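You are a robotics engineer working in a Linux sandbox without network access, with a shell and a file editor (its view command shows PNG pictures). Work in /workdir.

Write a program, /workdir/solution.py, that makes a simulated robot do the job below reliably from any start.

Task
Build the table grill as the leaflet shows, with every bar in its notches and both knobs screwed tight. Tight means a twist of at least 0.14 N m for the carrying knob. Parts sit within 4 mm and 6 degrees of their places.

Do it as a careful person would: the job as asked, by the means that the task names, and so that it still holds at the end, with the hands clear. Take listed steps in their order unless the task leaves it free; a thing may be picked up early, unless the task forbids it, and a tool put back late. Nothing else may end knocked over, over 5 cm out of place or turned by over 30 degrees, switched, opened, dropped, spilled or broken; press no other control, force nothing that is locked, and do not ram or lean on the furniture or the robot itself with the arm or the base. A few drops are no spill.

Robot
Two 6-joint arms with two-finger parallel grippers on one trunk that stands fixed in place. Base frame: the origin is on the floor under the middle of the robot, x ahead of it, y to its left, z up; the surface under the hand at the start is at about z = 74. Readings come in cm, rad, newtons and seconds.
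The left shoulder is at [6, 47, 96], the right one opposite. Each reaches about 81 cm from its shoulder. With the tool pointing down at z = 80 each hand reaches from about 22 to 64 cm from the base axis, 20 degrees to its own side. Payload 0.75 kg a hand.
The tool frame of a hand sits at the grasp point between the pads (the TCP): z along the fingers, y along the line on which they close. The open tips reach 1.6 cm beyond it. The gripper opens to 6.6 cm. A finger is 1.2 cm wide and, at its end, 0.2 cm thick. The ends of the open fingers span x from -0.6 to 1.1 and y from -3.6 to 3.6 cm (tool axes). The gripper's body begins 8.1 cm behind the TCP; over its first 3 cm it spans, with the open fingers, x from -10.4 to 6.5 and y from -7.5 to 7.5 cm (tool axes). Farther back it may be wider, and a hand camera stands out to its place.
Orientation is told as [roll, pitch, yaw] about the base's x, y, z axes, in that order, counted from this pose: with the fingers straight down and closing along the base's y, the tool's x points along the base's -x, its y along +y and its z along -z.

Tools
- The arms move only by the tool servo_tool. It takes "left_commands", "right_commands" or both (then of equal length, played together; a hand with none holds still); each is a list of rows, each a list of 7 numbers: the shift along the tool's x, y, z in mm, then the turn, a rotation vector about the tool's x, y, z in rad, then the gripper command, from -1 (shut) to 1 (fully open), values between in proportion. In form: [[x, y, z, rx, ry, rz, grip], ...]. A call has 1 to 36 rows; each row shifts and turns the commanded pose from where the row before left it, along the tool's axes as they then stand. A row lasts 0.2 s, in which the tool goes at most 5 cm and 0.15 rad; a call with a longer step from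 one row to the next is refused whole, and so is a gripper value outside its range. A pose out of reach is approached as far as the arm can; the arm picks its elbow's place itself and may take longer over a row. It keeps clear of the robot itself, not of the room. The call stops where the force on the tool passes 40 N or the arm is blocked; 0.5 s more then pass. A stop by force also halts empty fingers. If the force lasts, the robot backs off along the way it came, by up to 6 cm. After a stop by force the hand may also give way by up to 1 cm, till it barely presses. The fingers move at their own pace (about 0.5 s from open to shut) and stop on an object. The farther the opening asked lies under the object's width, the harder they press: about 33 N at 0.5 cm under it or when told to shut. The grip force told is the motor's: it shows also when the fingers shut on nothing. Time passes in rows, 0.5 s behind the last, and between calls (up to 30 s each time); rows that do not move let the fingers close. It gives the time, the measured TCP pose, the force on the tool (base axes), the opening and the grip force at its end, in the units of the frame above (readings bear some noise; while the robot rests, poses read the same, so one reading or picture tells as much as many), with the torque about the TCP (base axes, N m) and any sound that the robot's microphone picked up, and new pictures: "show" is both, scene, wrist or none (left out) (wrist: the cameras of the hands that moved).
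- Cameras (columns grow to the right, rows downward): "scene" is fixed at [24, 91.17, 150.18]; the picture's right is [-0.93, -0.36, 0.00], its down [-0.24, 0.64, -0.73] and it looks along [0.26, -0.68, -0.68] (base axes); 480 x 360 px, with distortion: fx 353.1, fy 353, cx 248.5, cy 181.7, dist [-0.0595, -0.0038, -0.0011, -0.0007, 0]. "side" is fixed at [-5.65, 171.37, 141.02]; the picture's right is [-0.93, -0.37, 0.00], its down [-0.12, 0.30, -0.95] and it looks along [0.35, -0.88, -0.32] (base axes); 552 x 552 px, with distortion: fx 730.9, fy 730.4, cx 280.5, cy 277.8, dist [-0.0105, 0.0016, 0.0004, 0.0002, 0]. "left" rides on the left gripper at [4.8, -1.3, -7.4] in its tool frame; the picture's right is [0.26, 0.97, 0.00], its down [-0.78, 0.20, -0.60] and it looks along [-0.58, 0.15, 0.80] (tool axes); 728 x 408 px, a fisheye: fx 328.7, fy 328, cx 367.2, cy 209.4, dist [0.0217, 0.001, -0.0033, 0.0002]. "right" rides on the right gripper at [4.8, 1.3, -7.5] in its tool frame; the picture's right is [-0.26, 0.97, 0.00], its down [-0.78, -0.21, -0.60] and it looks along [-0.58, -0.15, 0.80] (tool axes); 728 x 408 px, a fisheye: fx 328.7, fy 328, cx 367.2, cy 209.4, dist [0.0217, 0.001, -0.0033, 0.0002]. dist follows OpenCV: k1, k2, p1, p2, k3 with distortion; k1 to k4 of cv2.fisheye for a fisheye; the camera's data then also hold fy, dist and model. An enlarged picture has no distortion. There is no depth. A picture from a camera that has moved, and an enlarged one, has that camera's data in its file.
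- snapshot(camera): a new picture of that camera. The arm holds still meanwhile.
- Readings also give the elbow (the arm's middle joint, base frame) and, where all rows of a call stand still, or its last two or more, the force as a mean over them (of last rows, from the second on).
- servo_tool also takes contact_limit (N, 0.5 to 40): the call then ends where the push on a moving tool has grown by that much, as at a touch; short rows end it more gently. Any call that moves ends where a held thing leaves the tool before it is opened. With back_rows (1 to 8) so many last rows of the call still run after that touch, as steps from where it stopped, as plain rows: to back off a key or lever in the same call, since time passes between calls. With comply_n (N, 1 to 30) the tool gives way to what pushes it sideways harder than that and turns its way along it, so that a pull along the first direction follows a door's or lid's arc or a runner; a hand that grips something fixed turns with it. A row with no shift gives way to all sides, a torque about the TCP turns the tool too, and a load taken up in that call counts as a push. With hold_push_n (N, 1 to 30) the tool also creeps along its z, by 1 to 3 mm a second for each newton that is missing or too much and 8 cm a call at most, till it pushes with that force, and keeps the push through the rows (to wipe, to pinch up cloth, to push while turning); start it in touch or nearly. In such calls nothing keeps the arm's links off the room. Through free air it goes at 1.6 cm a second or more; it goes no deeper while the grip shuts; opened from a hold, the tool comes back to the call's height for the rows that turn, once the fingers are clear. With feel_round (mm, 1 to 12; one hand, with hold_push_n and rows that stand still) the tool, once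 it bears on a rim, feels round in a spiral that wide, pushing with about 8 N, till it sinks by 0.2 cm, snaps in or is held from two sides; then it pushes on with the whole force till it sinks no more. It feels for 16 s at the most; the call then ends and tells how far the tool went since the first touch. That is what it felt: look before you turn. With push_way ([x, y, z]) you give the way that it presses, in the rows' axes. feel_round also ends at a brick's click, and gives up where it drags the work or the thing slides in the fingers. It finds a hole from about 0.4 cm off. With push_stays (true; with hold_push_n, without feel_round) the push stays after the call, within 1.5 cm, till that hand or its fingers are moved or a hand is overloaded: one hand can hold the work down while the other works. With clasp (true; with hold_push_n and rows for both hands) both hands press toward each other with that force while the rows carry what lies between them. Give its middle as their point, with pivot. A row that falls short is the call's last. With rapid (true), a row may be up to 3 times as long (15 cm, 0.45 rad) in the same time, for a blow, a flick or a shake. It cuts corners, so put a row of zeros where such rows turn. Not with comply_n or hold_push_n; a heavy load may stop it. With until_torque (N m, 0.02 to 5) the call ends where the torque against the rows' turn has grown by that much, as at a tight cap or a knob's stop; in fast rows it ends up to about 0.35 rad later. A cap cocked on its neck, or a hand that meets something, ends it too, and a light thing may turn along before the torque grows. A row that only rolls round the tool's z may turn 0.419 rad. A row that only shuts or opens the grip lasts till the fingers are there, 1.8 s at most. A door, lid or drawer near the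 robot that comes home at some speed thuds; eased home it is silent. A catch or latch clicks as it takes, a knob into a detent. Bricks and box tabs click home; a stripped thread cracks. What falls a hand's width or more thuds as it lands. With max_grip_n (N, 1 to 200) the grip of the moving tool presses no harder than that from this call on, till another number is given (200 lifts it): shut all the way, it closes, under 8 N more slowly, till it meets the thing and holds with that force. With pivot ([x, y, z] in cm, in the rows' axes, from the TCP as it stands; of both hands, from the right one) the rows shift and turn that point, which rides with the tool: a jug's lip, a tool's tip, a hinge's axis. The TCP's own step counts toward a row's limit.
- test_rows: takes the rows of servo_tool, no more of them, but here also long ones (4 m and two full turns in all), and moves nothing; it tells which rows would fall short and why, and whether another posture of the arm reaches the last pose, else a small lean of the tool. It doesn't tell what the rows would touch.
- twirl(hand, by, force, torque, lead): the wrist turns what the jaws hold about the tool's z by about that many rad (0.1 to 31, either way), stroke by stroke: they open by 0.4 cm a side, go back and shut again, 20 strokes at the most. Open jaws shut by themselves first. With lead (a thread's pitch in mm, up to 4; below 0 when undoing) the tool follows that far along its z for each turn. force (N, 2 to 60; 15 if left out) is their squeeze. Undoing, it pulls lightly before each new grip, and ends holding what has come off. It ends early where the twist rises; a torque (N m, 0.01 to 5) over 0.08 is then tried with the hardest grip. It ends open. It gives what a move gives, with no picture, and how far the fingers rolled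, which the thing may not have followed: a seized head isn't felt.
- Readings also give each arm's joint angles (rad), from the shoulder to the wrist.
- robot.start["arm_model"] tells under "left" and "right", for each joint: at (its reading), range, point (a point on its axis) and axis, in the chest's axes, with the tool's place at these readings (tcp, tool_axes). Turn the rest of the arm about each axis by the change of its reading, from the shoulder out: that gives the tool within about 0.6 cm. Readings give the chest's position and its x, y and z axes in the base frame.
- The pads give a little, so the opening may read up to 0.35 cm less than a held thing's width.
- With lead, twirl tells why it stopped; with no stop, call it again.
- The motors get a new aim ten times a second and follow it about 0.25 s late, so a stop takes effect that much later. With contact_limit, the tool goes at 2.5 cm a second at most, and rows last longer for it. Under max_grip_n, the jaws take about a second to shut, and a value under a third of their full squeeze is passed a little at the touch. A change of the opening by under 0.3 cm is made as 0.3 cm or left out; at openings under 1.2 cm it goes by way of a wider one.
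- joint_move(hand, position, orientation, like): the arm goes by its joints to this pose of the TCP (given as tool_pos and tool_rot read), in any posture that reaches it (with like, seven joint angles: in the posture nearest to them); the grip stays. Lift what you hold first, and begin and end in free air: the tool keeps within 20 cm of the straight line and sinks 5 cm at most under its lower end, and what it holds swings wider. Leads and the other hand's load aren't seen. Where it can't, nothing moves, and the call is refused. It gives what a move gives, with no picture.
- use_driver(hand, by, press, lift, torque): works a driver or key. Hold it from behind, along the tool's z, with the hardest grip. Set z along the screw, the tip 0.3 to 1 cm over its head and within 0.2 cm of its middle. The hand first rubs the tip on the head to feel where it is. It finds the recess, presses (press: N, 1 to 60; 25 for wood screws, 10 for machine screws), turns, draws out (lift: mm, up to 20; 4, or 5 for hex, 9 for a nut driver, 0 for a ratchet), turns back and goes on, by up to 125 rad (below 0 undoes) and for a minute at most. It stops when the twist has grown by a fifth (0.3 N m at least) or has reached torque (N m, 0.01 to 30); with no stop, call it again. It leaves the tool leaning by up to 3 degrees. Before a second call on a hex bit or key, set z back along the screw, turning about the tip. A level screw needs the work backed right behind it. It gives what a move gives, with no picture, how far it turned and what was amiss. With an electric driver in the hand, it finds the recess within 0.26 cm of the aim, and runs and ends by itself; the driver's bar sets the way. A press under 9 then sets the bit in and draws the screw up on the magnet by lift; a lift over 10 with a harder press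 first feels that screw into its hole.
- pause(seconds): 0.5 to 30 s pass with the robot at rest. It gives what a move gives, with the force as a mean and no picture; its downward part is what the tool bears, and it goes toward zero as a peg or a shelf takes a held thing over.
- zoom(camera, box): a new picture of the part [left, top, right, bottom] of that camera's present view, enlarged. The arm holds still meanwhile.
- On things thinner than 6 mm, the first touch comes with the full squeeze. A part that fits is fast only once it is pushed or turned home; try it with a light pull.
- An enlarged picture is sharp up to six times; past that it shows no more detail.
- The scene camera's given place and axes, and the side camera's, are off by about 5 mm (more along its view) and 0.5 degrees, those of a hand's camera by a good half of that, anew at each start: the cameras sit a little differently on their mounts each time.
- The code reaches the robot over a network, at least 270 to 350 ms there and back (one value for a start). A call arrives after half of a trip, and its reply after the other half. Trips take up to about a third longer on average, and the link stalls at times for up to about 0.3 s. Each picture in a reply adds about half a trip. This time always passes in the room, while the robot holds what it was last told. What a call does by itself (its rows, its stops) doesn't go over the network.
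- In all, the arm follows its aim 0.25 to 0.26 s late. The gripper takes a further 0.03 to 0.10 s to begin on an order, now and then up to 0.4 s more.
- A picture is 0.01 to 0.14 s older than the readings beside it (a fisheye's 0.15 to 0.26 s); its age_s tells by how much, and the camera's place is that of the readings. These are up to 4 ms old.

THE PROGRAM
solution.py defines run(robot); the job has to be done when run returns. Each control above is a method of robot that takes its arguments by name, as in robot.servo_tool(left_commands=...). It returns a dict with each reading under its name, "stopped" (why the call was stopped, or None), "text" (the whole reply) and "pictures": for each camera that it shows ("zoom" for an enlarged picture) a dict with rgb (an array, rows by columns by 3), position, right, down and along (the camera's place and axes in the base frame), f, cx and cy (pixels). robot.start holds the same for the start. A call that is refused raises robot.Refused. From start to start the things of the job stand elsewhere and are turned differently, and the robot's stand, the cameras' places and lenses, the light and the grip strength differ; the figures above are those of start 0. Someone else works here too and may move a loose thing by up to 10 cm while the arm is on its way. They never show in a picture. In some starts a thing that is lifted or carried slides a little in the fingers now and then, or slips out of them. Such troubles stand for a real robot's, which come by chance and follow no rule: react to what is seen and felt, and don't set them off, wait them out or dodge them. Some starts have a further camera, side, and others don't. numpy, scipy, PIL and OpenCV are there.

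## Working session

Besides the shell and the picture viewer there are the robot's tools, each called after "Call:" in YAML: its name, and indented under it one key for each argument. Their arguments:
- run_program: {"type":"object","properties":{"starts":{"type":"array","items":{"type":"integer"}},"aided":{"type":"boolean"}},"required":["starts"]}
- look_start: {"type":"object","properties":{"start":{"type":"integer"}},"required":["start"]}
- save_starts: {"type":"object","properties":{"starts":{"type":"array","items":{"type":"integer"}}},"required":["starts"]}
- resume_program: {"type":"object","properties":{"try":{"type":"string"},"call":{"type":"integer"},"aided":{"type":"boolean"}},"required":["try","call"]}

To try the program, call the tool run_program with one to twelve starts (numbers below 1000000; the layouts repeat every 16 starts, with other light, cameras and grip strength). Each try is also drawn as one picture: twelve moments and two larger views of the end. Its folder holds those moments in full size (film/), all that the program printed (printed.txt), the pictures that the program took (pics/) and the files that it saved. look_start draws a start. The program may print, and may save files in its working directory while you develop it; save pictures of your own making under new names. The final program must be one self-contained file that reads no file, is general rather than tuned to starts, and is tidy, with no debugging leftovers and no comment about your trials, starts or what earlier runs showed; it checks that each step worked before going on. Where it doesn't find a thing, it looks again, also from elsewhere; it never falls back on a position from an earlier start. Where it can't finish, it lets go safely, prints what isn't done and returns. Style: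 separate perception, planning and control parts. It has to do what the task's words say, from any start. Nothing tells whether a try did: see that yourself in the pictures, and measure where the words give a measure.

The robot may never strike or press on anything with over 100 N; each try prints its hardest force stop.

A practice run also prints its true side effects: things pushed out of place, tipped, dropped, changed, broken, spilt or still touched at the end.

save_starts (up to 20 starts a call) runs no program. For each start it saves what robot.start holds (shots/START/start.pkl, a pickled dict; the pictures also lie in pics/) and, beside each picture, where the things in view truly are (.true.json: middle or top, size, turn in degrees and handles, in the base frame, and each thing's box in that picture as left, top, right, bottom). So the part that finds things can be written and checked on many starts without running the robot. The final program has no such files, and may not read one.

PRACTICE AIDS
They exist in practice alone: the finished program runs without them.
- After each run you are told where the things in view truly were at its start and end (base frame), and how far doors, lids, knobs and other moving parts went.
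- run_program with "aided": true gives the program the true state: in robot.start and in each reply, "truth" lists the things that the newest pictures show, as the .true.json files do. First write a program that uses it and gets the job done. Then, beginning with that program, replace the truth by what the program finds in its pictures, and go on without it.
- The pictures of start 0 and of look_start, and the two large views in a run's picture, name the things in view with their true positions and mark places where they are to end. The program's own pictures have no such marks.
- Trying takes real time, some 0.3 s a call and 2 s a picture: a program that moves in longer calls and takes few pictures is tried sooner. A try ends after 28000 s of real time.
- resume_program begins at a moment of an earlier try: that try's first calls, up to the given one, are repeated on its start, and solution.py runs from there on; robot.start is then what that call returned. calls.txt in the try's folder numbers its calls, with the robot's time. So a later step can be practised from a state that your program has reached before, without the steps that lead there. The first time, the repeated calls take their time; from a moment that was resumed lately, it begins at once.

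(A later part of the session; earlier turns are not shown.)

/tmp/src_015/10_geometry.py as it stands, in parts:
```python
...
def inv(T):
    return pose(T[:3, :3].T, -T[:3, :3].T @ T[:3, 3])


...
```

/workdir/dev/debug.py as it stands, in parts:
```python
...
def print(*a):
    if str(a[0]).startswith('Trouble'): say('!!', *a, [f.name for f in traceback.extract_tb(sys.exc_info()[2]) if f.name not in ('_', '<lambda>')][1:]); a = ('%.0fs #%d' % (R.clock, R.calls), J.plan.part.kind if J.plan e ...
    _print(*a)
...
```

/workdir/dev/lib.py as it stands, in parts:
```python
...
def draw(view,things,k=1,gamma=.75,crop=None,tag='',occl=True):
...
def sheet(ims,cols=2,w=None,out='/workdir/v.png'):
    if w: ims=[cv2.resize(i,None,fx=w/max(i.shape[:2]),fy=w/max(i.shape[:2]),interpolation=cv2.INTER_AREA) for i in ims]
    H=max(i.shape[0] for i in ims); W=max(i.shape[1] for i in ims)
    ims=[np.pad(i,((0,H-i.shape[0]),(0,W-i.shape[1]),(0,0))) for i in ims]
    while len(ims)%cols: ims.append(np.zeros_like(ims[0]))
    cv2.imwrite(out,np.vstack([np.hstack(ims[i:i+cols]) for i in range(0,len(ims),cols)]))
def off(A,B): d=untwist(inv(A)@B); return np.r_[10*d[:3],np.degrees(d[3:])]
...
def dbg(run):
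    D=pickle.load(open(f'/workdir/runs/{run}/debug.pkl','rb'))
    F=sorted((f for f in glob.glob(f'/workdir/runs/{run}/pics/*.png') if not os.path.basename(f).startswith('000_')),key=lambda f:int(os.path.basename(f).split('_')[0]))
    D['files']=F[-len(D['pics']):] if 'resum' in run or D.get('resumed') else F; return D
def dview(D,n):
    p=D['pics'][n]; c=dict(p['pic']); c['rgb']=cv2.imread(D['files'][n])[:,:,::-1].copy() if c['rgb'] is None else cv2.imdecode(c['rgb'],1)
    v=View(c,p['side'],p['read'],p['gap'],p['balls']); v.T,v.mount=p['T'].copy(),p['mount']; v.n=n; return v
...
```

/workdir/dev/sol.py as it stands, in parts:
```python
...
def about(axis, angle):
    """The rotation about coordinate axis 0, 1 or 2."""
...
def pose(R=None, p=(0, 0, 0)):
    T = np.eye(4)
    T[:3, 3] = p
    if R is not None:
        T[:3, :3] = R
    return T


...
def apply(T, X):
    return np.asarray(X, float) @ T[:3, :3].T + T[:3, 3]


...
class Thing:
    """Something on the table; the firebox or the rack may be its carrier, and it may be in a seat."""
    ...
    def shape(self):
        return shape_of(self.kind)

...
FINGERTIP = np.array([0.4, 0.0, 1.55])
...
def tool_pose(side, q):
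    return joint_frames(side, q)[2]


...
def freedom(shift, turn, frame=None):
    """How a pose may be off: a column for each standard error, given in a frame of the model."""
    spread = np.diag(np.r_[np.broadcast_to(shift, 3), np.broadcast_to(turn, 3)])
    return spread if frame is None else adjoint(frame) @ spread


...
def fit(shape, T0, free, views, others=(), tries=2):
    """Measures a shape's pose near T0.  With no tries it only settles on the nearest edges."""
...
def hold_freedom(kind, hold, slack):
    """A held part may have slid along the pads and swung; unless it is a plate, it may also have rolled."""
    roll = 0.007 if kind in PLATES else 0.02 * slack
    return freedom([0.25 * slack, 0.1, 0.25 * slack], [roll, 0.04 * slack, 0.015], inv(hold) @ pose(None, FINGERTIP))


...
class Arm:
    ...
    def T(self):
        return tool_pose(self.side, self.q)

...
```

```bash
cd /workdir/dev; export OMP_NUM_THREADS=1; cat > t1.py <<'E'
from lib import *
D=dbg('032_start84')
ims=[]
for e in D['events']:
    if e['what']=='locate' and e['kind']=='gutter':
        n,T0,seen,_,_=e['fits'][0]; v=dview(D,n)
        print(n,T0.round(2),seen.T.round(2),[ (t['name'],t['centre'],t['size'],t['yaw']) for t in D['pics'][n]['truth'] if 'gutter' in t['name']],sep='\n')
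        if n>100: ims+= [draw(v,[Thing('gutter',T0)],tag=str(n)),draw(v,[Thing('gutter',seen.T)],tag='fit')]
sheet(ims,2)
E
python3 t1.py; sed -n 1,200p src/45_gauge.py
```

```text
99
[[ -1.    -0.1    0.    56.14]
 [  0.1   -1.     0.   -48.86]
 [  0.     0.     1.    74.  ]
 [  0.     0.     0.     1.  ]]
[[ -0.99  -0.1   -0.    56.19]
 [  0.1   -0.99  -0.   -48.67]
 [ -0.    -0.     1.    74.31]
 [  0.     0.     0.     1.  ]]
[('grease gutter', [56.0, -48.9, 74.8], [20.0, 2.2, 1.7], -6.0)]
121
[[ -0.99  -0.     0.12  57.27]
 [  0.12  -0.     0.99 -51.96]
 [  0.     1.     0.    75.1 ]
 [  0.     0.     0.     1.  ]]
[[ -0.99   0.     0.12  57.22]
 [  0.12   0.02   0.99 -51.91]
 [  0.     1.    -0.02  75.38]
 [  0.     0.     0.     1.  ]]
[('grease gutter', [57.1, -51.2, 75.1], [20.0, 2.2, 1.7], -7.0)]
122
[[ -1.    -0.    -0.    42.96]
 [  0.    -0.69   0.72   0.02]
 [ -0.     0.72   0.69 103.17]
 [  0.     0.     0.     1.  ]]
[[ -0.99   0.1   -0.05  43.16]
 [ -0.11  -0.78   0.62  -0.33]
 [  0.03   0.62   0.79 103.27]
 [  0.     0.     0.     1.  ]]
[('grease gutter', [42.9, 1.4, 102.4], [20.0, 2.2, 1.7], 4.0)]
132
[[ -1.     0.     0.    42.87]
 [  0.    -0.69   0.72  -0.12]
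 [  0.     0.72   0.69 103.3 ]
 [  0.     0.     0.     1.  ]]
[[ -0.99   0.14  -0.06  43.  ]
 [ -0.14  -0.75   0.65  -0.35]
 [  0.05   0.65   0.76 103.65]
 [  0.     0.     0.     1.  ]]
[('grease gutter', [42.8, 1.3, 102.5], [20.0, 2.2, 1.7], 4.0)]


# ======================================================================================
# Perception: the firebox, and a part against the grill
# ======================================================================================

def sight_firebox(view, poses, slack):
    """The firebox in a view that is not yet calibrated, near one of the poses and either way round."""
    guesses = [T @ upright(0, 0, flip, 0) for T in poses for flip in (0, np.pi)]
    return max((fit(shape_of("firebox"), T, np.c_[freedom([slack, slack, 0.4], [0.02, 0.02, 0.05 * slack]),
                                                  freedom(0.15, 0.015, inv(T) @ view.T)], [view]) for T in guesses),
               key=lambda seen: seen.share)


def shows_firebox(view, T):
    """Whether a calibrated view shows the firebox at this pose."""
    shape = shape_of("firebox")
    seen = fit(shape, T, freedom([0.8, 0.8, 0.2], [0.005, 0.005, 0.04]), [view])
    return seen.share > 0.33 and np.abs(apply(seen.T, shape.corners) - apply(T, shape.corners)).max() < 0.8


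def agreeing(sightings):
    """The sightings of the firebox that agree with most others on which side is its front."""
    fronts = np.array([seen.T[:3, 1] * seen.share for _, seen in sightings])
    lead = fronts[(fronts @ fronts.sum(0)).argmax()]
    return [sighting for sighting, front in zip(sightings, fronts) if front @ lead > 0]


def squared(hold, grip):
    """A hold as the pads set it: midway between them and parallel to them."""
    return twist(untwist(hold @ grip) * [1, 0, 1, 0, 1, 0]) @ inv(grip)


def hold_freedom(kind, hold, slack):
    """A held part may have slid along the pads and swung; unless it is a plate, it may also have rolled."""
    roll = 0.007 if kind in PLATES else 0.02 * slack
    return freedom([0.25 * slack, 0.1, 0.25 * slack], [roll, 0.04 * slack, 0.015], inv(hold) @ pose(None, FINGERTIP))


def standing_freedom(thing, held_out):
    """How far a charted thing may be off: unless it stands upright on the table, it may also lean."""
    in_seat = thing.carrier is not None and thing.carrier.kind == "firebox"
    lean = 0.05 if thing.T[2, 3] > TABLE + 0.5 or thing.T[2, 2] < 0.99 else 0.006
    turns = [0.1, 0.05, 0.07] if held_out else [lean, 0.03 if in_seat else 0.006, 0.3 / max(thing.shape.radius, 5.0)]
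    level = pose(thing.T[:3, :3].T @ about(2, yaw_of(thing.T)), thing.shape.centre)
    return freedom(0.55 if held_out else [0.4, 0.4, 0.25], turns, level)


def misplacement(part, T):
    """How far a part is from a pose: at its middle, in height at its worst corner, and in angle."""
    D = inv(T) @ part.T
    if part.kind in ROUND or D[0, 0] < 0:
        D = D @ upright(0, 0, -yaw_of(D) if part.kind in ROUND else np.pi, 0)
    corners, centre = part.shape.corners, part.shape.centre
    return apply(D, centre) - centre, np.abs((apply(D, corners) - corners)[:, 2]).max(), np.linalg.norm(rotvec(D[:3, :3]))


def seated(part, T, slack=1.0, drop=0.3):
    """Whether a part is in a seat, or has no more than this drop to go; a knob may be anywhere on its thread."""
    if part.kind == "knob":
        T = shifted(T, np.clip(part.T[2, 3] - T[2, 3], 0, THREAD) * UP)
    middle, height, angle = misplacement(part, T)
    return np.linalg.norm(middle * [1, 1, 0.3 / drop]) < 0.28 * slack and height < drop * slack and angle < 0.1 * slack


class Gauge:
    """Measures against the grill as built so far, so that the errors of the arms cancel."""

    def __init__(self, bench):
        self.bench, self.built, self.grill = bench, [], shape_of("firebox")

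    def anchor(self, view, part, slack=0.2):
        """The firebox as one view shows it; the part only stands in the way."""
        firebox = self.bench.firebox
        built = [(thing, id(thing.seat)) for thing in self.bench.but(part) if thing.seat is not None]
        if built != self.built:
            self.built, self.grill = built, Shape(firebox.shape.solids + [
                solid.moved(inv(firebox.T) @ thing.T) for thing, _ in built for solid in thing.shape.solids], 0.6)
        T = laid_down(firebox.T, UPRIGHT)
        free = np.c_[freedom([slack, slack, 0.1], [0.003, 0.003, slack / 20]), freedom(0.05, 0.004, inv(T) @ view.T)]
        return fit(self.grill, T, free, [view], self.bench.but(firebox, *[thing for thing, _ in built]))

    def displaced(self, views):
        """The seated parts that these views show out of their seats, or not at all."""
        firebox, found = self.bench.firebox, []
        for view in views:
            view.T = firebox.T @ inv(self.anchor(view, None, 0.4).T) @ view.T
        for part in [thing for thing in self.bench.things if thing.seat is not None]:
            seen = fit(part.shape, part.T, freedom(0.2, 0.03, pose(None, part.shape.centre)), views, self.bench.but(part))
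            if seen.count > 100 and (seen.share < 0.3 or not seated(Thing(part.kind, seen.T), firebox.T @ part.seat, 1.3)):
                found.append(part)
        return found

    def measure(self, part, free, near, far):
        """Fits a part in the far camera's view and then in the near one's, both set right by the grill."""
        anchors = [self.anchor(view, part) for view in (near, far)]
        if anchors[0].share > 0.3:
            self.bench.move(self.bench.firebox, anchors[0].T)
        far.T = self.bench.firebox.T @ inv(anchors[1].T) @ far.T
        best, floor = Fit(part.T), freedom(0.04, 0.003, pose(None, part.shape.centre))
        for view, anchor in zip((far, near), anchors[::-1]):
            seen = fit(part.shape, best.T, free, [view], self.bench.but(part))
            if anchor.share > 0.3 and seen.share > 0.35 and seen.count > 15:
                best, free = seen, np.linalg.cholesky(9 * seen.covariance + floor @ floor.T)
        return best

    def stud(self, knob, views):
        """Where the stud under a knob stands in views that have been set right; its frame has some play."""
        frame = min(self.bench.all("frame"), key=lambda frame: np.linalg.norm(frame.middle - knob.middle))
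        seen = fit(frame_top(), frame.T, freedom([0.08, 0.12, 0.05], 0.003, pose(None, STUD)), views, self.bench.but(frame))
        return apply(seen.T if seen.share > 0.35 else frame.T, STUD)
```

View /workdir/v.png

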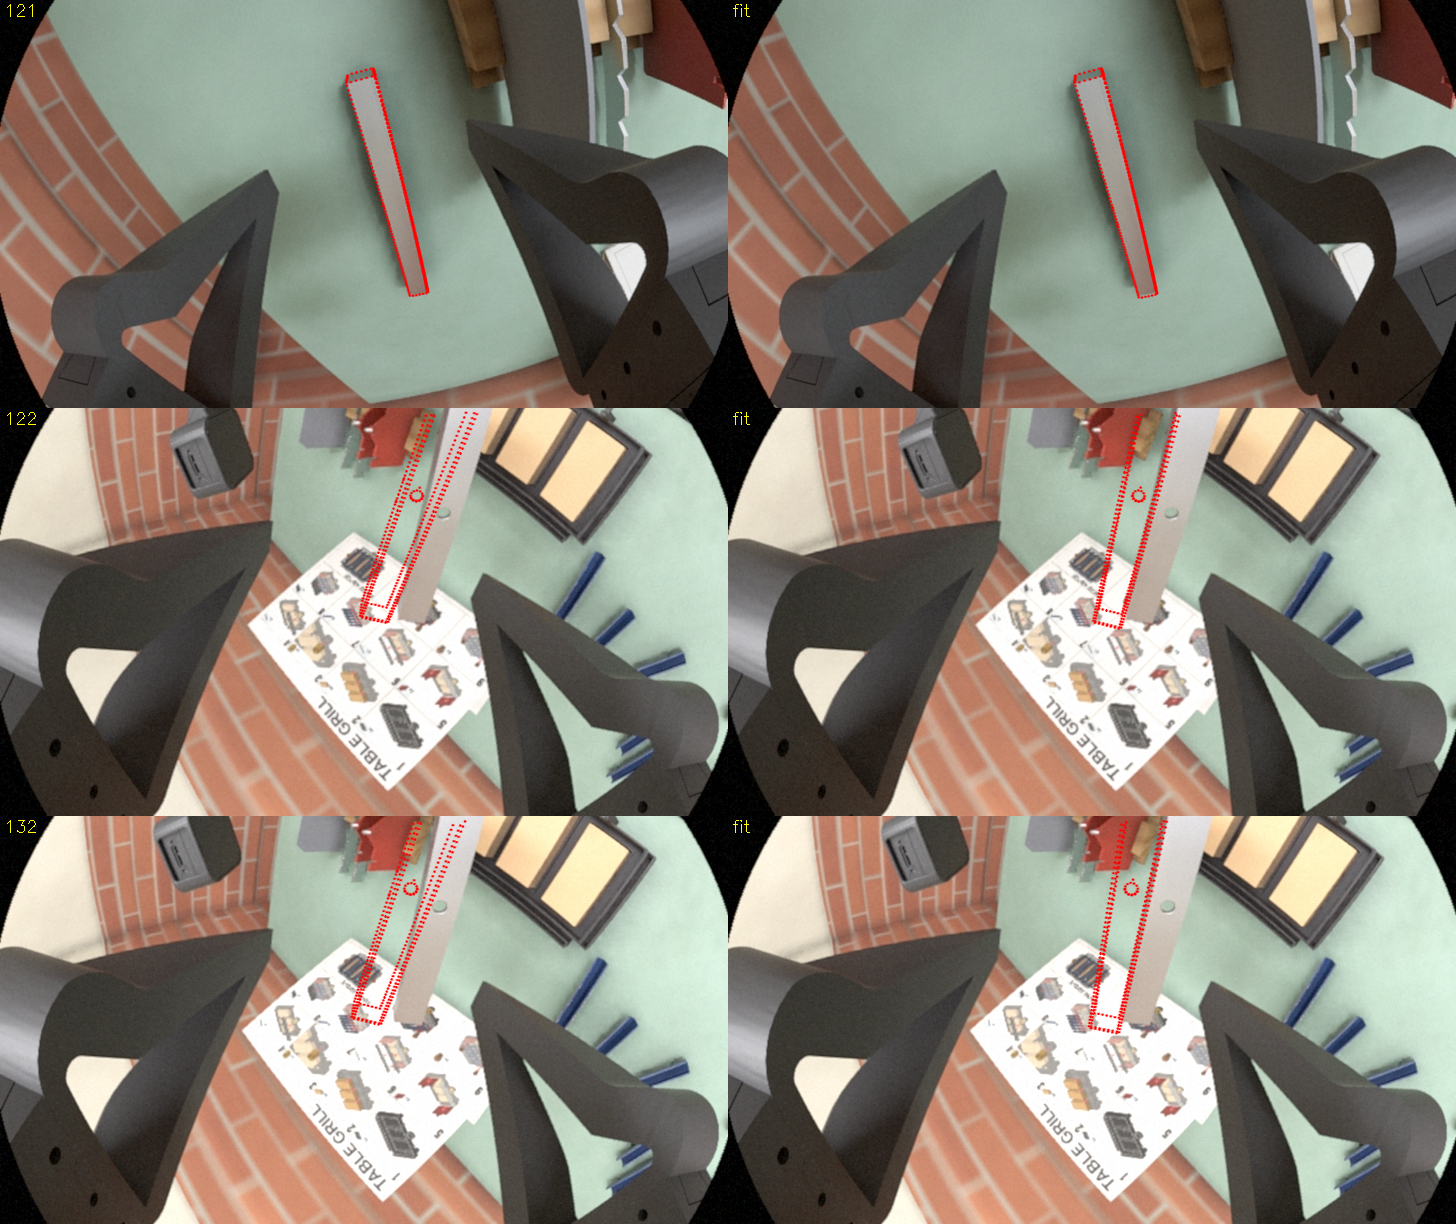

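```bash
cd /workdir/dev; export OMP_NUM_THREADS=1; cat src/30_measure.py; grep -l HANDOVER ../runs/*/log.txt
```

```text
# ======================================================================================
# Perception: pictures, and measuring a pose by fitting a model's edges to them
# ======================================================================================

class View:
    """A picture from a hand camera, with its lens, its pose T and what stands in its way."""

    def __init__(self, picture, side, read, gap, balls):
        self.rgb = picture["rgb"]
        self.side, self.read, self.gap, self.balls = side, read, round(gap, 1), balls
        self.size = np.array(self.rgb.shape[1::-1])
        self.lens = picture.get("dist") if picture.get("model") == "fisheye" else None
        self.focal = np.array([picture["f"], picture.get("fy", picture["f"])])
        self.centre = np.array([picture["cx"], picture["cy"]]) + (0.0 if self.lens is None else 0.5)
        self.T = self.mount = np.eye(4)
        self.tone = cv2.GaussianBlur(8 * np.sqrt(self.rgb.astype("f4") + 4), (0, 0), 0.8)
        rng = np.random.default_rng(0)
        spots = rng.uniform(0.2 * self.size, 0.8 * self.size, (400, 2))
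        self.noise = max(0.08, float(np.median(self.profiles(spots, unit(rng.normal(size=(400, 2))), 3, 3.0))))

    @property
    def eye(self):
        return self.T[:3, 3]

    def distortion(self, angle):
        return 1 + sum(k * angle ** (2 * i + 2) for i, k in enumerate(self.lens))

    def pixels(self, X):
        C = (X - self.eye) @ self.T[:3, :3]
        if self.lens is None:
            return C[..., :2] / np.maximum(C[..., 2:], 1e-3) * self.focal + self.centre
        radius = np.hypot(C[..., 0], C[..., 1]) + 1e-9
        angle = np.minimum(np.arctan2(radius, C[..., 2]), 1.5)
        return C[..., :2] * (angle * self.distortion(angle) / radius)[..., None] * self.focal + self.centre

    def rays(self, pixels):
        xy = (pixels - self.centre) / self.focal
        if self.lens is not None:
            radius = np.linalg.norm(xy, axis=1) + 1e-9
            angle = np.minimum(radius / self.distortion(radius / self.distortion(radius)), 1.5)
            xy = xy * (np.tan(angle) / radius)[:, None]
        return unit(np.c_[xy, np.ones(len(xy))]) @ self.T[:3, :3].T

    def frames(self, pixels, margin=4):
        inside = ((pixels > margin) & (pixels < self.size - 1 - margin)).all(-1)
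        return inside if self.lens is None else inside & (np.linalg.norm(pixels - self.centre, axis=-1) < 345)

    def shows(self, X, others=()):
        """Which points lie in the picture and behind neither the robot nor one of the other things."""
        shown = self.frames(self.pixels(X))
        shown[shown] = in_sight(X[shown], self.T @ inv(self.mount), self.mount, self.gap, self.balls, others)
        return shown

    def profiles(self, pixels, normals, reach, length):
        """The strength of an edge across each pixel's normal, at the offsets -reach to reach."""
        tangents = np.c_[-normals[:, 1], normals[:, 0]] * np.reshape(length, (-1, 1))
        across = np.arange(-reach - 1, reach + 2)[None, :, None] * normals[:, None]
        total = 0
        for along in (-1, -0.5, 0, 0.5, 1):
            at = ((pixels + along * tangents)[:, None] + across).astype("f4")
            total = total + cv2.remap(self.tone, at, None, cv2.INTER_LINEAR, borderMode=cv2.BORDER_REPLICATE)
        slope = (total[:, 2:] - total[:, :-2]) / 10
        grey = slope.mean(2)
        return np.sqrt(grey ** 2 + ((slope - grey[..., None]) ** 2).sum(2))


def in_sight(X, tool, mount, gap, balls, others):
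    """Which points a hand's camera sees past its own fingers, the other arm's balls and the other things."""
    eye = (tool @ mount)[:3, 3]
    seen = np.ones(len(X), bool)
    bodies = [(fingers(gap), tool, 0.1)] if gap >= 0 else []
    for body, T, grow in bodies + [(thing.shape, thing.T, 0.04) for thing in others]:
        back = inv(T)
        seen[seen] = ~body.hides(apply(back, eye), apply(back, X[seen]), grow)
    if len(balls):
        rays, centres = X[seen] - eye, balls[:, :3] - eye
        square, dots = (rays * rays).sum(1)[:, None], rays @ centres.T
        along = np.clip(dots / square, 0, 1)
        seen[seen] = ((centres * centres).sum(1) - 2 * along * dots + along ** 2 * square > (balls[:, 3] + 0.1) ** 2).all(1)
    return seen


class Outline:
    """The edge samples of a shape that show in one view, and how they move with the shape."""

    def __init__(self, view, shape, T, others, most=700):
        index = shape.visible(apply(inv(T), view.eye))
        index = index[view.shows(apply(T, shape.points[index]), others)]
        if len(index) > most:
            index = np.random.default_rng(0).choice(index, most, replace=False)
        self.view, self.points = view, shape.points[index]
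        self.steps = shape.directions[index] * shape.spacing[index, None]
        self.put(T)

    def __len__(self):
        return len(self.points)

    def put(self, T):
        X = apply(T, self.points)
        self.pixels = self.view.pixels(X)
        tangents = (self.view.pixels(X + 0.02 * self.steps @ T[:3, :3].T) - self.pixels) / 0.02
        self.length = np.linalg.norm(tangents, axis=1)
        self.normals = unit(np.c_[tangents[:, 1], -tangents[:, 0]])
        shift = np.stack([((self.view.pixels(X + 0.01 * axis) - self.pixels) * self.normals).sum(1) / 0.01
                          for axis in T[:3, :3].T], 1)
        self.jacobian = np.c_[shift, np.cross(self.points, shift)]
        self.weight = np.minimum(1, self.length / 4)

    def profiles(self, reach):
        return self.view.profiles(self.pixels, self.normals, reach, np.clip(self.length / 2, 1, 5))

    def nearest_edges(self, spread):
        """For each sample the offset in pixels of the best edge near by, and its weight."""
        reach = int(3 * spread) + 2
        strength = self.profiles(reach)
        before, here, after = strength[:, :-2], strength[:, 1:-1], strength[:, 2:]
        offset = np.arange(1 - reach, reach) + np.clip(
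            0.5 * (before - after) / np.minimum(before - 2 * here + after, -1e-6), -0.5, 0.5)
        clear = np.maximum(here / self.view.noise - 2, 0)
        clear /= clear + 3
        score = np.where((here >= before) & (here > after), clear * np.exp(-0.5 * (offset / spread) ** 2), 0)
        best = np.arange(len(score)), score.argmax(1)
        return offset[best], np.where(score[best] > 1e-3, clear[best], 0) * self.weight


@dataclass
class Fit:
    """A measured pose, the share of the model's edges found there, and the covariance of its twist."""
    T: np.ndarray
    share: float = 0.0
    count: int = 0
    covariance: np.ndarray = field(default_factory=lambda: np.eye(6))

    @property
    def support(self):
        """How many more samples lie on edges than would by chance."""
        return (self.share - 0.3) * self.count

    def error_at(self, points):
        """The largest standard error among these points of the model."""
        slopes = [np.c_[np.eye(3), np.cross(np.eye(3), point).T] for point in points]
        return max(math.sqrt(np.trace(J @ self.covariance @ J.T)) for J in slopes)


def freedom(shift, turn, frame=None):
    """How a pose may be off: a column for each standard error, given in a frame of the model."""
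    spread = np.diag(np.r_[np.broadcast_to(shift, 3), np.broadcast_to(turn, 3)])
    return spread if frame is None else adjoint(frame) @ spread


def search_edges(outlines, T0, free, rng):
    """Anneals toward the pose whose outline lies on the most edges; returns it in standard errors."""
    z, width = np.zeros(free.shape[1]), 1.0
    while True:
        for outline in outlines:
            outline.put(T0 @ twist(free @ z))
        tables, blurs = [], []
        for outline in outlines:
            J = outline.jacobian @ free
            spread = width * math.sqrt((J * J).sum(1).mean())
            blur = max(0.8, spread / 4)
            reach = int(min(90, 3 * spread + 6 * blur))
            strength = outline.profiles(reach)
            strength = cv2.GaussianBlur(strength / (strength + 1.0 + 3 * outline.view.noise), (0, 1), blur)
            strength -= 0.7 * cv2.GaussianBlur(strength, (0, 1), 6 * blur)
            some = rng.permutation(len(J))[:300]
            tables.append((J[some].astype("f4"), (strength * outline.weight[:, None])[some] * len(J) / len(some), reach))
            blurs.append(blur)
        mean, covariance = np.zeros(len(z)), np.eye(len(z)) * width ** 2
        for _ in range(3):
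            trials = rng.multivariate_normal(mean, covariance, 900)
            score = -0.002 * sum(map(len, outlines)) * ((z + trials) ** 2).sum(1)
            for J, strength, reach in tables:
                column = np.clip(np.rint(trials.astype("f4") @ J.T).astype(int) + reach, 0, 2 * reach)
                score += strength[np.arange(len(J)), column].sum(1)
            best = trials[np.argsort(-score)[:30]]
            mean, covariance = best.mean(0), 1.5 * np.cov(best.T) + 1e-4 * width ** 2 * np.eye(len(z))
        z, width = z + mean, width * 0.45
        if max(blurs) < 1.3:
            return z


def fit(shape, T0, free, views, others=(), tries=2):
    """Measures a shape's pose near T0.  With no tries it only settles on the nearest edges."""
    def outlines_at(T):
        return [outline for outline in (Outline(view, shape, T, others) for view in views) if len(outline) > 5]

    best, first, rng = Fit(T0), outlines_at(T0), np.random.default_rng(0)
    for attempt in range(tries + 1 if first else 0):
        z = search_edges(first, T0, free, rng) if attempt else np.zeros(free.shape[1])
        outlines = outlines_at(T0 @ twist(free @ z)) if attempt else first
        if not outlines:
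            continue
        for spread in (3.0, 2.0, 1.4, 1.0, 1.0):
            for outline in outlines:
                outline.put(T0 @ twist(free @ z))
            offset, weight = (np.concatenate(part) for part in zip(*(o.nearest_edges(spread) for o in outlines)))
            J, step = np.concatenate([outline.jacobian for outline in outlines]) @ free, np.zeros(len(z))
            for scale in (1.0, 0.7, 0.5, 0.5):
                robust = weight / (1 + ((offset - J @ step) / (scale * spread)) ** 2) ** 2 / spread ** 2
                information = J.T @ (J * robust[:, None]) + np.eye(len(z))
                step = np.linalg.solve(information, J.T @ (robust * offset) - z)
            z = z + step
        expected = np.concatenate([outline.weight for outline in outlines])
        share = np.minimum(2 * weight, expected) @ np.exp(-0.5 * (offset / 0.8) ** 2) / expected.sum()
        if share > best.share:
            best = Fit(T0 @ twist(free @ z), share, len(offset), free @ inv(information) @ free.T)
    return best


# ======================================================================================
# Perception: where the arms and their cameras truly are
# ======================================================================================

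class Calibration:
    """The errors of one arm: joint offsets, sag under its own weight, and the camera's mount."""
    SPREAD = np.r_[0.02, 0.008, 0.01, 0.03, 0.035, 0.05, [0.0015, 0.003, 0.008, 0.008], [0.04] * 3, [0.003] * 3]

    def __init__(self, side, mount):
        self.side, self.measured_mount, self.errors = side, mount, np.zeros(len(self.SPREAD))

    def reset(self):
        self.errors = np.zeros(len(self.SPREAD))

    @property
    def mount(self):
        return self.measured_mount @ twist(self.errors[10:])

    def offsets(self, q):
        return self.errors[:6] + np.r_[0, self.errors[6:10], 0] * gravity_torques(self.side, q)

    def camera(self, read):
        return tool_pose(self.side, read + self.offsets(read)) @ self.mount

    def place(self, view):
        view.T, view.mount = self.camera(view.read), self.mount
        return view

    def measure_mount(self, views):
        """Finds the camera's place on the hand from the fingers in its pictures."""
        found = []
        for view in views:
            ends = Shape(finger_solids(view.gap, whole=False), 0.12, lambda X: X[:, 2] > (-2.6 + 2.0 * (X[:, 0] > 1.2)))
            gap, balls, view.gap, view.balls = view.gap, view.balls, -1, ()
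            seen = fit(ends, view.T @ inv(self.mount), freedom(0.3, 0.005, self.mount), [view])
            view.gap, view.balls = gap, balls
            found.append((seen.share, untwist(inv(self.mount) @ inv(seen.T) @ view.T)))
        top = max(share for share, _ in found)
        if top > 0.4:
            self.measured_mount = self.mount @ twist(np.median([d for share, d in found if share > 0.8 * top], axis=0))


def calibrate(calibrations, sightings):
    """Fits both arms' errors to sightings (view, fit) of the resting firebox; returns its pose."""
    relative = [inv(view.T) @ seen.T for view, seen in sightings]
    floors = [freedom(0.04, 0.0015, inv(T)) for T in relative]
    weights = [inv(np.linalg.cholesky(2 * seen.covariance + floor @ floor.T))
               for (_, seen), floor in zip(sightings, floors)]
    start = sightings[0][1].T
    spread = np.r_[Calibration.SPREAD, Calibration.SPREAD, 10, 10, 1]

    def misfits(z):
        errors = z * spread
        calibrations["left"].errors, calibrations["right"].errors = np.split(errors[:-3], 2)
        T = upright(start[0, 3] + errors[-3], start[1, 3] + errors[-2], yaw_of(start) + errors[-1])
        return T, np.array([W @ untwist(inv(T) @ calibrations[view.side].camera(view.read) @ Z)
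                            for (view, _), Z, W in zip(sightings, relative, weights)])

    z = np.zeros(len(spread))
    for scale in (1000, 30, 8, 5):
        misfit = misfits(z)[1]
        J = np.stack([(misfits(z + 1e-4 * step)[1] - misfit).ravel() / 1e-4 for step in np.eye(len(z))], 1)
        robust = np.repeat(1 / (1 + (misfit ** 2).sum(1) / scale ** 2), 6)
        z = z - np.linalg.solve(J.T @ (J * robust[:, None]) + np.eye(len(z)), J.T @ (robust * misfit.ravel()) + z)
    return misfits(z)[0]
../runs/023_start16/log.txt
../runs/023_start17/log.txt
../runs/023_start18/log.txt
../runs/023_start3/log.txt
../runs/023_start4/log.txt
../runs/023_start7/log.txt
../runs/026_start82/log.txt
../runs/032_start84/log.txt
../runs/032_start85/log.txt
```

```bash
cd /workdir/dev; sed -n 1,135p src/10_geometry.py
```

```text
"""Builds the table grill with two arms and their hand cameras.

Perception finds the parts by their colours and then measures them by fitting the edges of
their models to the pictures.  Planning chooses where the firebox is to stand, the grips, the
viewpoints and the ways.  Control moves the soft arms against their friction.  The job, at the
end of the file, works through the leaflet and checks each step.

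Lengths are in cm and angles in rad; a pose is a 4 x 4 matrix in the base frame.
"""
import itertools
import math
from dataclasses import dataclass, field, replace
from functools import lru_cache

import cv2
import numpy as np
from numpy.linalg import inv
from scipy import ndimage
from scipy.optimize import linear_sum_assignment
from scipy.spatial.distance import cdist
from scipy.spatial.transform import Rotation

TABLE = 74.0
UP = np.array([0.0, 0.0, 1.0])
UPRIGHT = np.eye(4)


class Trouble(Exception):
    """A step did not go as planned; the text says how."""


# ======================================================================================
# Geometry
# ======================================================================================

def unit(v):
    v = np.asarray(v, float)
    return v / (np.linalg.norm(v, axis=-1, keepdims=True) + 1e-12)


def rot(v):
    return cv2.Rodrigues(np.asarray(v, float))[0]


def rotvec(R):
    return Rotation.from_matrix(R).as_rotvec()


def about(axis, angle):
    """The rotation about coordinate axis 0, 1 or 2."""
    c, s = math.cos(angle), math.sin(angle)
    if axis == 2:
        return np.array([[c, -s, 0], [s, c, 0], [0, 0, 1.0]])
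    if axis == 1:
        return np.array([[c, 0, s], [0, 1.0, 0], [-s, 0, c]])
    return np.array([[1.0, 0, 0], [0, c, -s], [0, s, c]])


def pose(R=None, p=(0, 0, 0)):
    T = np.eye(4)
    T[:3, 3] = p
    if R is not None:
        T[:3, :3] = R
    return T


def upright(x, y, yaw=0.0, z=TABLE):
    return pose(about(2, yaw), (x, y, z))


def yaw_of(T):
    return math.atan2(T[1, 0], T[0, 0])


def wrap(angle):
    return (angle + np.pi) % (2 * np.pi) - np.pi


def shifted(T, d):
    T = np.array(T)
    T[..., :3, 3] += d
    return T


def turned(T, centre, R):
    """A pose turned about a point."""
    return pose(R, centre - R @ centre) @ T


def apply(T, X):
    return np.asarray(X, float) @ T[:3, :3].T + T[:3, 3]


def twist(d):
    """The pose made of a shift d[:3] and a rotation vector d[3:]."""
    return pose(rot(d[3:]), d[:3])


def untwist(T):
    return np.r_[T[:3, 3], rotvec(T[:3, :3])]


def adjoint(T):
    """Takes small twists from the frame T to the frame in which T is given."""
    R = T[:3, :3]
    return np.block([[R, np.cross(T[:3, 3], R.T).T], [np.zeros((3, 3)), R]])


def blend(A, B, t):
    return A @ twist(t * untwist(inv(A) @ B))


def pose_between(local, placed):
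    """The pose on the table that takes two points of a thing to where they have got to."""
    (x0, y0, _), (x1, y1, _) = np.subtract(*local), np.subtract(*placed)
    R = about(2, math.atan2(y1, x1) - math.atan2(y0, x0))
    x, y, _ = np.mean(placed, 0) - R @ np.mean(local, 0)
    return pose(R, (x, y, TABLE))


def nearest_rotation(M):
    u, _, vt = np.linalg.svd(M)
    return u @ vt


class Solid:
    """A convex body between two matching polygons.

    Where the body is round, its facet edges show only on its silhouette: "mantle" marks the
    edges that join the polygons as such, "ends" those of the polygons themselves.
    """

    def __init__(self, a, b, smooth=None):
        self.a, self.b, self.smooth = np.asarray(a, float), np.asarray(b, float), smooth
```

```bash
cd /workdir/dev; export OMP_NUM_THREADS=1; cp -r src src_bak6; cat > t2.py <<'E'
from lib import *
def sight_held(part, hold, view, others):
    pivot = inv(hold) @ pose(None, FINGERTIP)
    free = np.c_[hold_freedom(part.kind, hold, 1.0), freedom(0.3, [0.04, 0.0, 0.04], pivot)]
    guesses = [part.T @ pivot @ pose(about(1, swing)) @ inv(pivot) for swing in np.arange(-4, 5) * 0.1]
    F=[fit(part.shape, T, free, [view], others) for T in guesses]
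    print('   ',*['%.2f/%d'%(f.share,f.count) for f in F])
    return max(F, key=lambda seen: seen.support)
ims=[]
for run in ['026_start82','032_start84','032_start85']:
    D=dbg(run)
    for e in D['events']:
        if e['what']=='locate' and e['fits'] and e['fits'][0][1][2,3]>90:
            n,T0,seen,_,_=e['fits'][0]; v=dview(D,n); call=D['pics'][n]['call']
            m=[m for m in D['moves'] if m['side']!=v.side and m['call']<=call][-1]
            tool=tool_pose(m['side'],m['q']); hold=inv(tool)@T0; part=Thing(e['kind'],T0)
            t=time.time(); s=sight_held(part,hold,v,[]); pv=inv(hold)@pose(None,FINGERTIP)
            print(run,n,e['kind'],'old %.2f'%seen.share,'new %.2f/%d'%(s.share,s.count),off(T0@pv,s.T@pv),'%.1fs'%(time.time()-t),apply(s.T,part.shape.centre))
            ims.append(draw(v,[Thing(e['kind'],s.T)],tag=run+' %d'%n))
sheet(ims,2)
E
python3 t2.py
```

```text
    0.56/134 0.57/133 0.63/121 0.66/111 0.71/116 0.69/129 0.55/141 0.52/149 0.49/105
026_start82 84 frame old 0.75 new 0.69/129 [-0.29 -2.5   1.41 -0.39  4.83  0.19] 0.3s [40.78  5.47 99.2 ]
    0.48/101 0.47/99 0.62/107 0.67/106 0.75/107 0.75/107 0.72/108 0.61/115 0.56/136
026_start82 179 bar old 0.74 new 0.75/107 [-0.48 -1.86 -1.37 -0.45  0.48  1.07] 0.3s [ 34.24   8.87 104.04]
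    0.14/341 0.14/327 0.17/357 0.17/355 0.37/372 0.38/370 0.47/363 0.47/365 0.07/310
032_start84 122 gutter old 0.28 new 0.47/365 [-1.87  1.77  2.7  -0.29  8.23  2.64] 0.6s [ 43.08   1.59 102.37]
    0.15/325 0.16/315 0.18/312 0.16/333 0.20/336 0.42/348 0.42/341 0.42/344 0.08/256
032_start84 132 gutter old 0.36 new 0.42/344 [ 0.58  0.6   2.11 -0.39  8.45  0.09] 0.5s [ 42.76   1.66 102.73]
    0.20/252 0.26/256 0.26/249 0.67/255 0.69/253 0.68/254 0.69/255 0.26/260 0.29/236
032_start85 213 bar old 0.77 new 0.69/255 [-2.03  1.19 -2.18  4.6   2.94 -3.34] 0.4s [ 34.71  -9.29 103.87]
```

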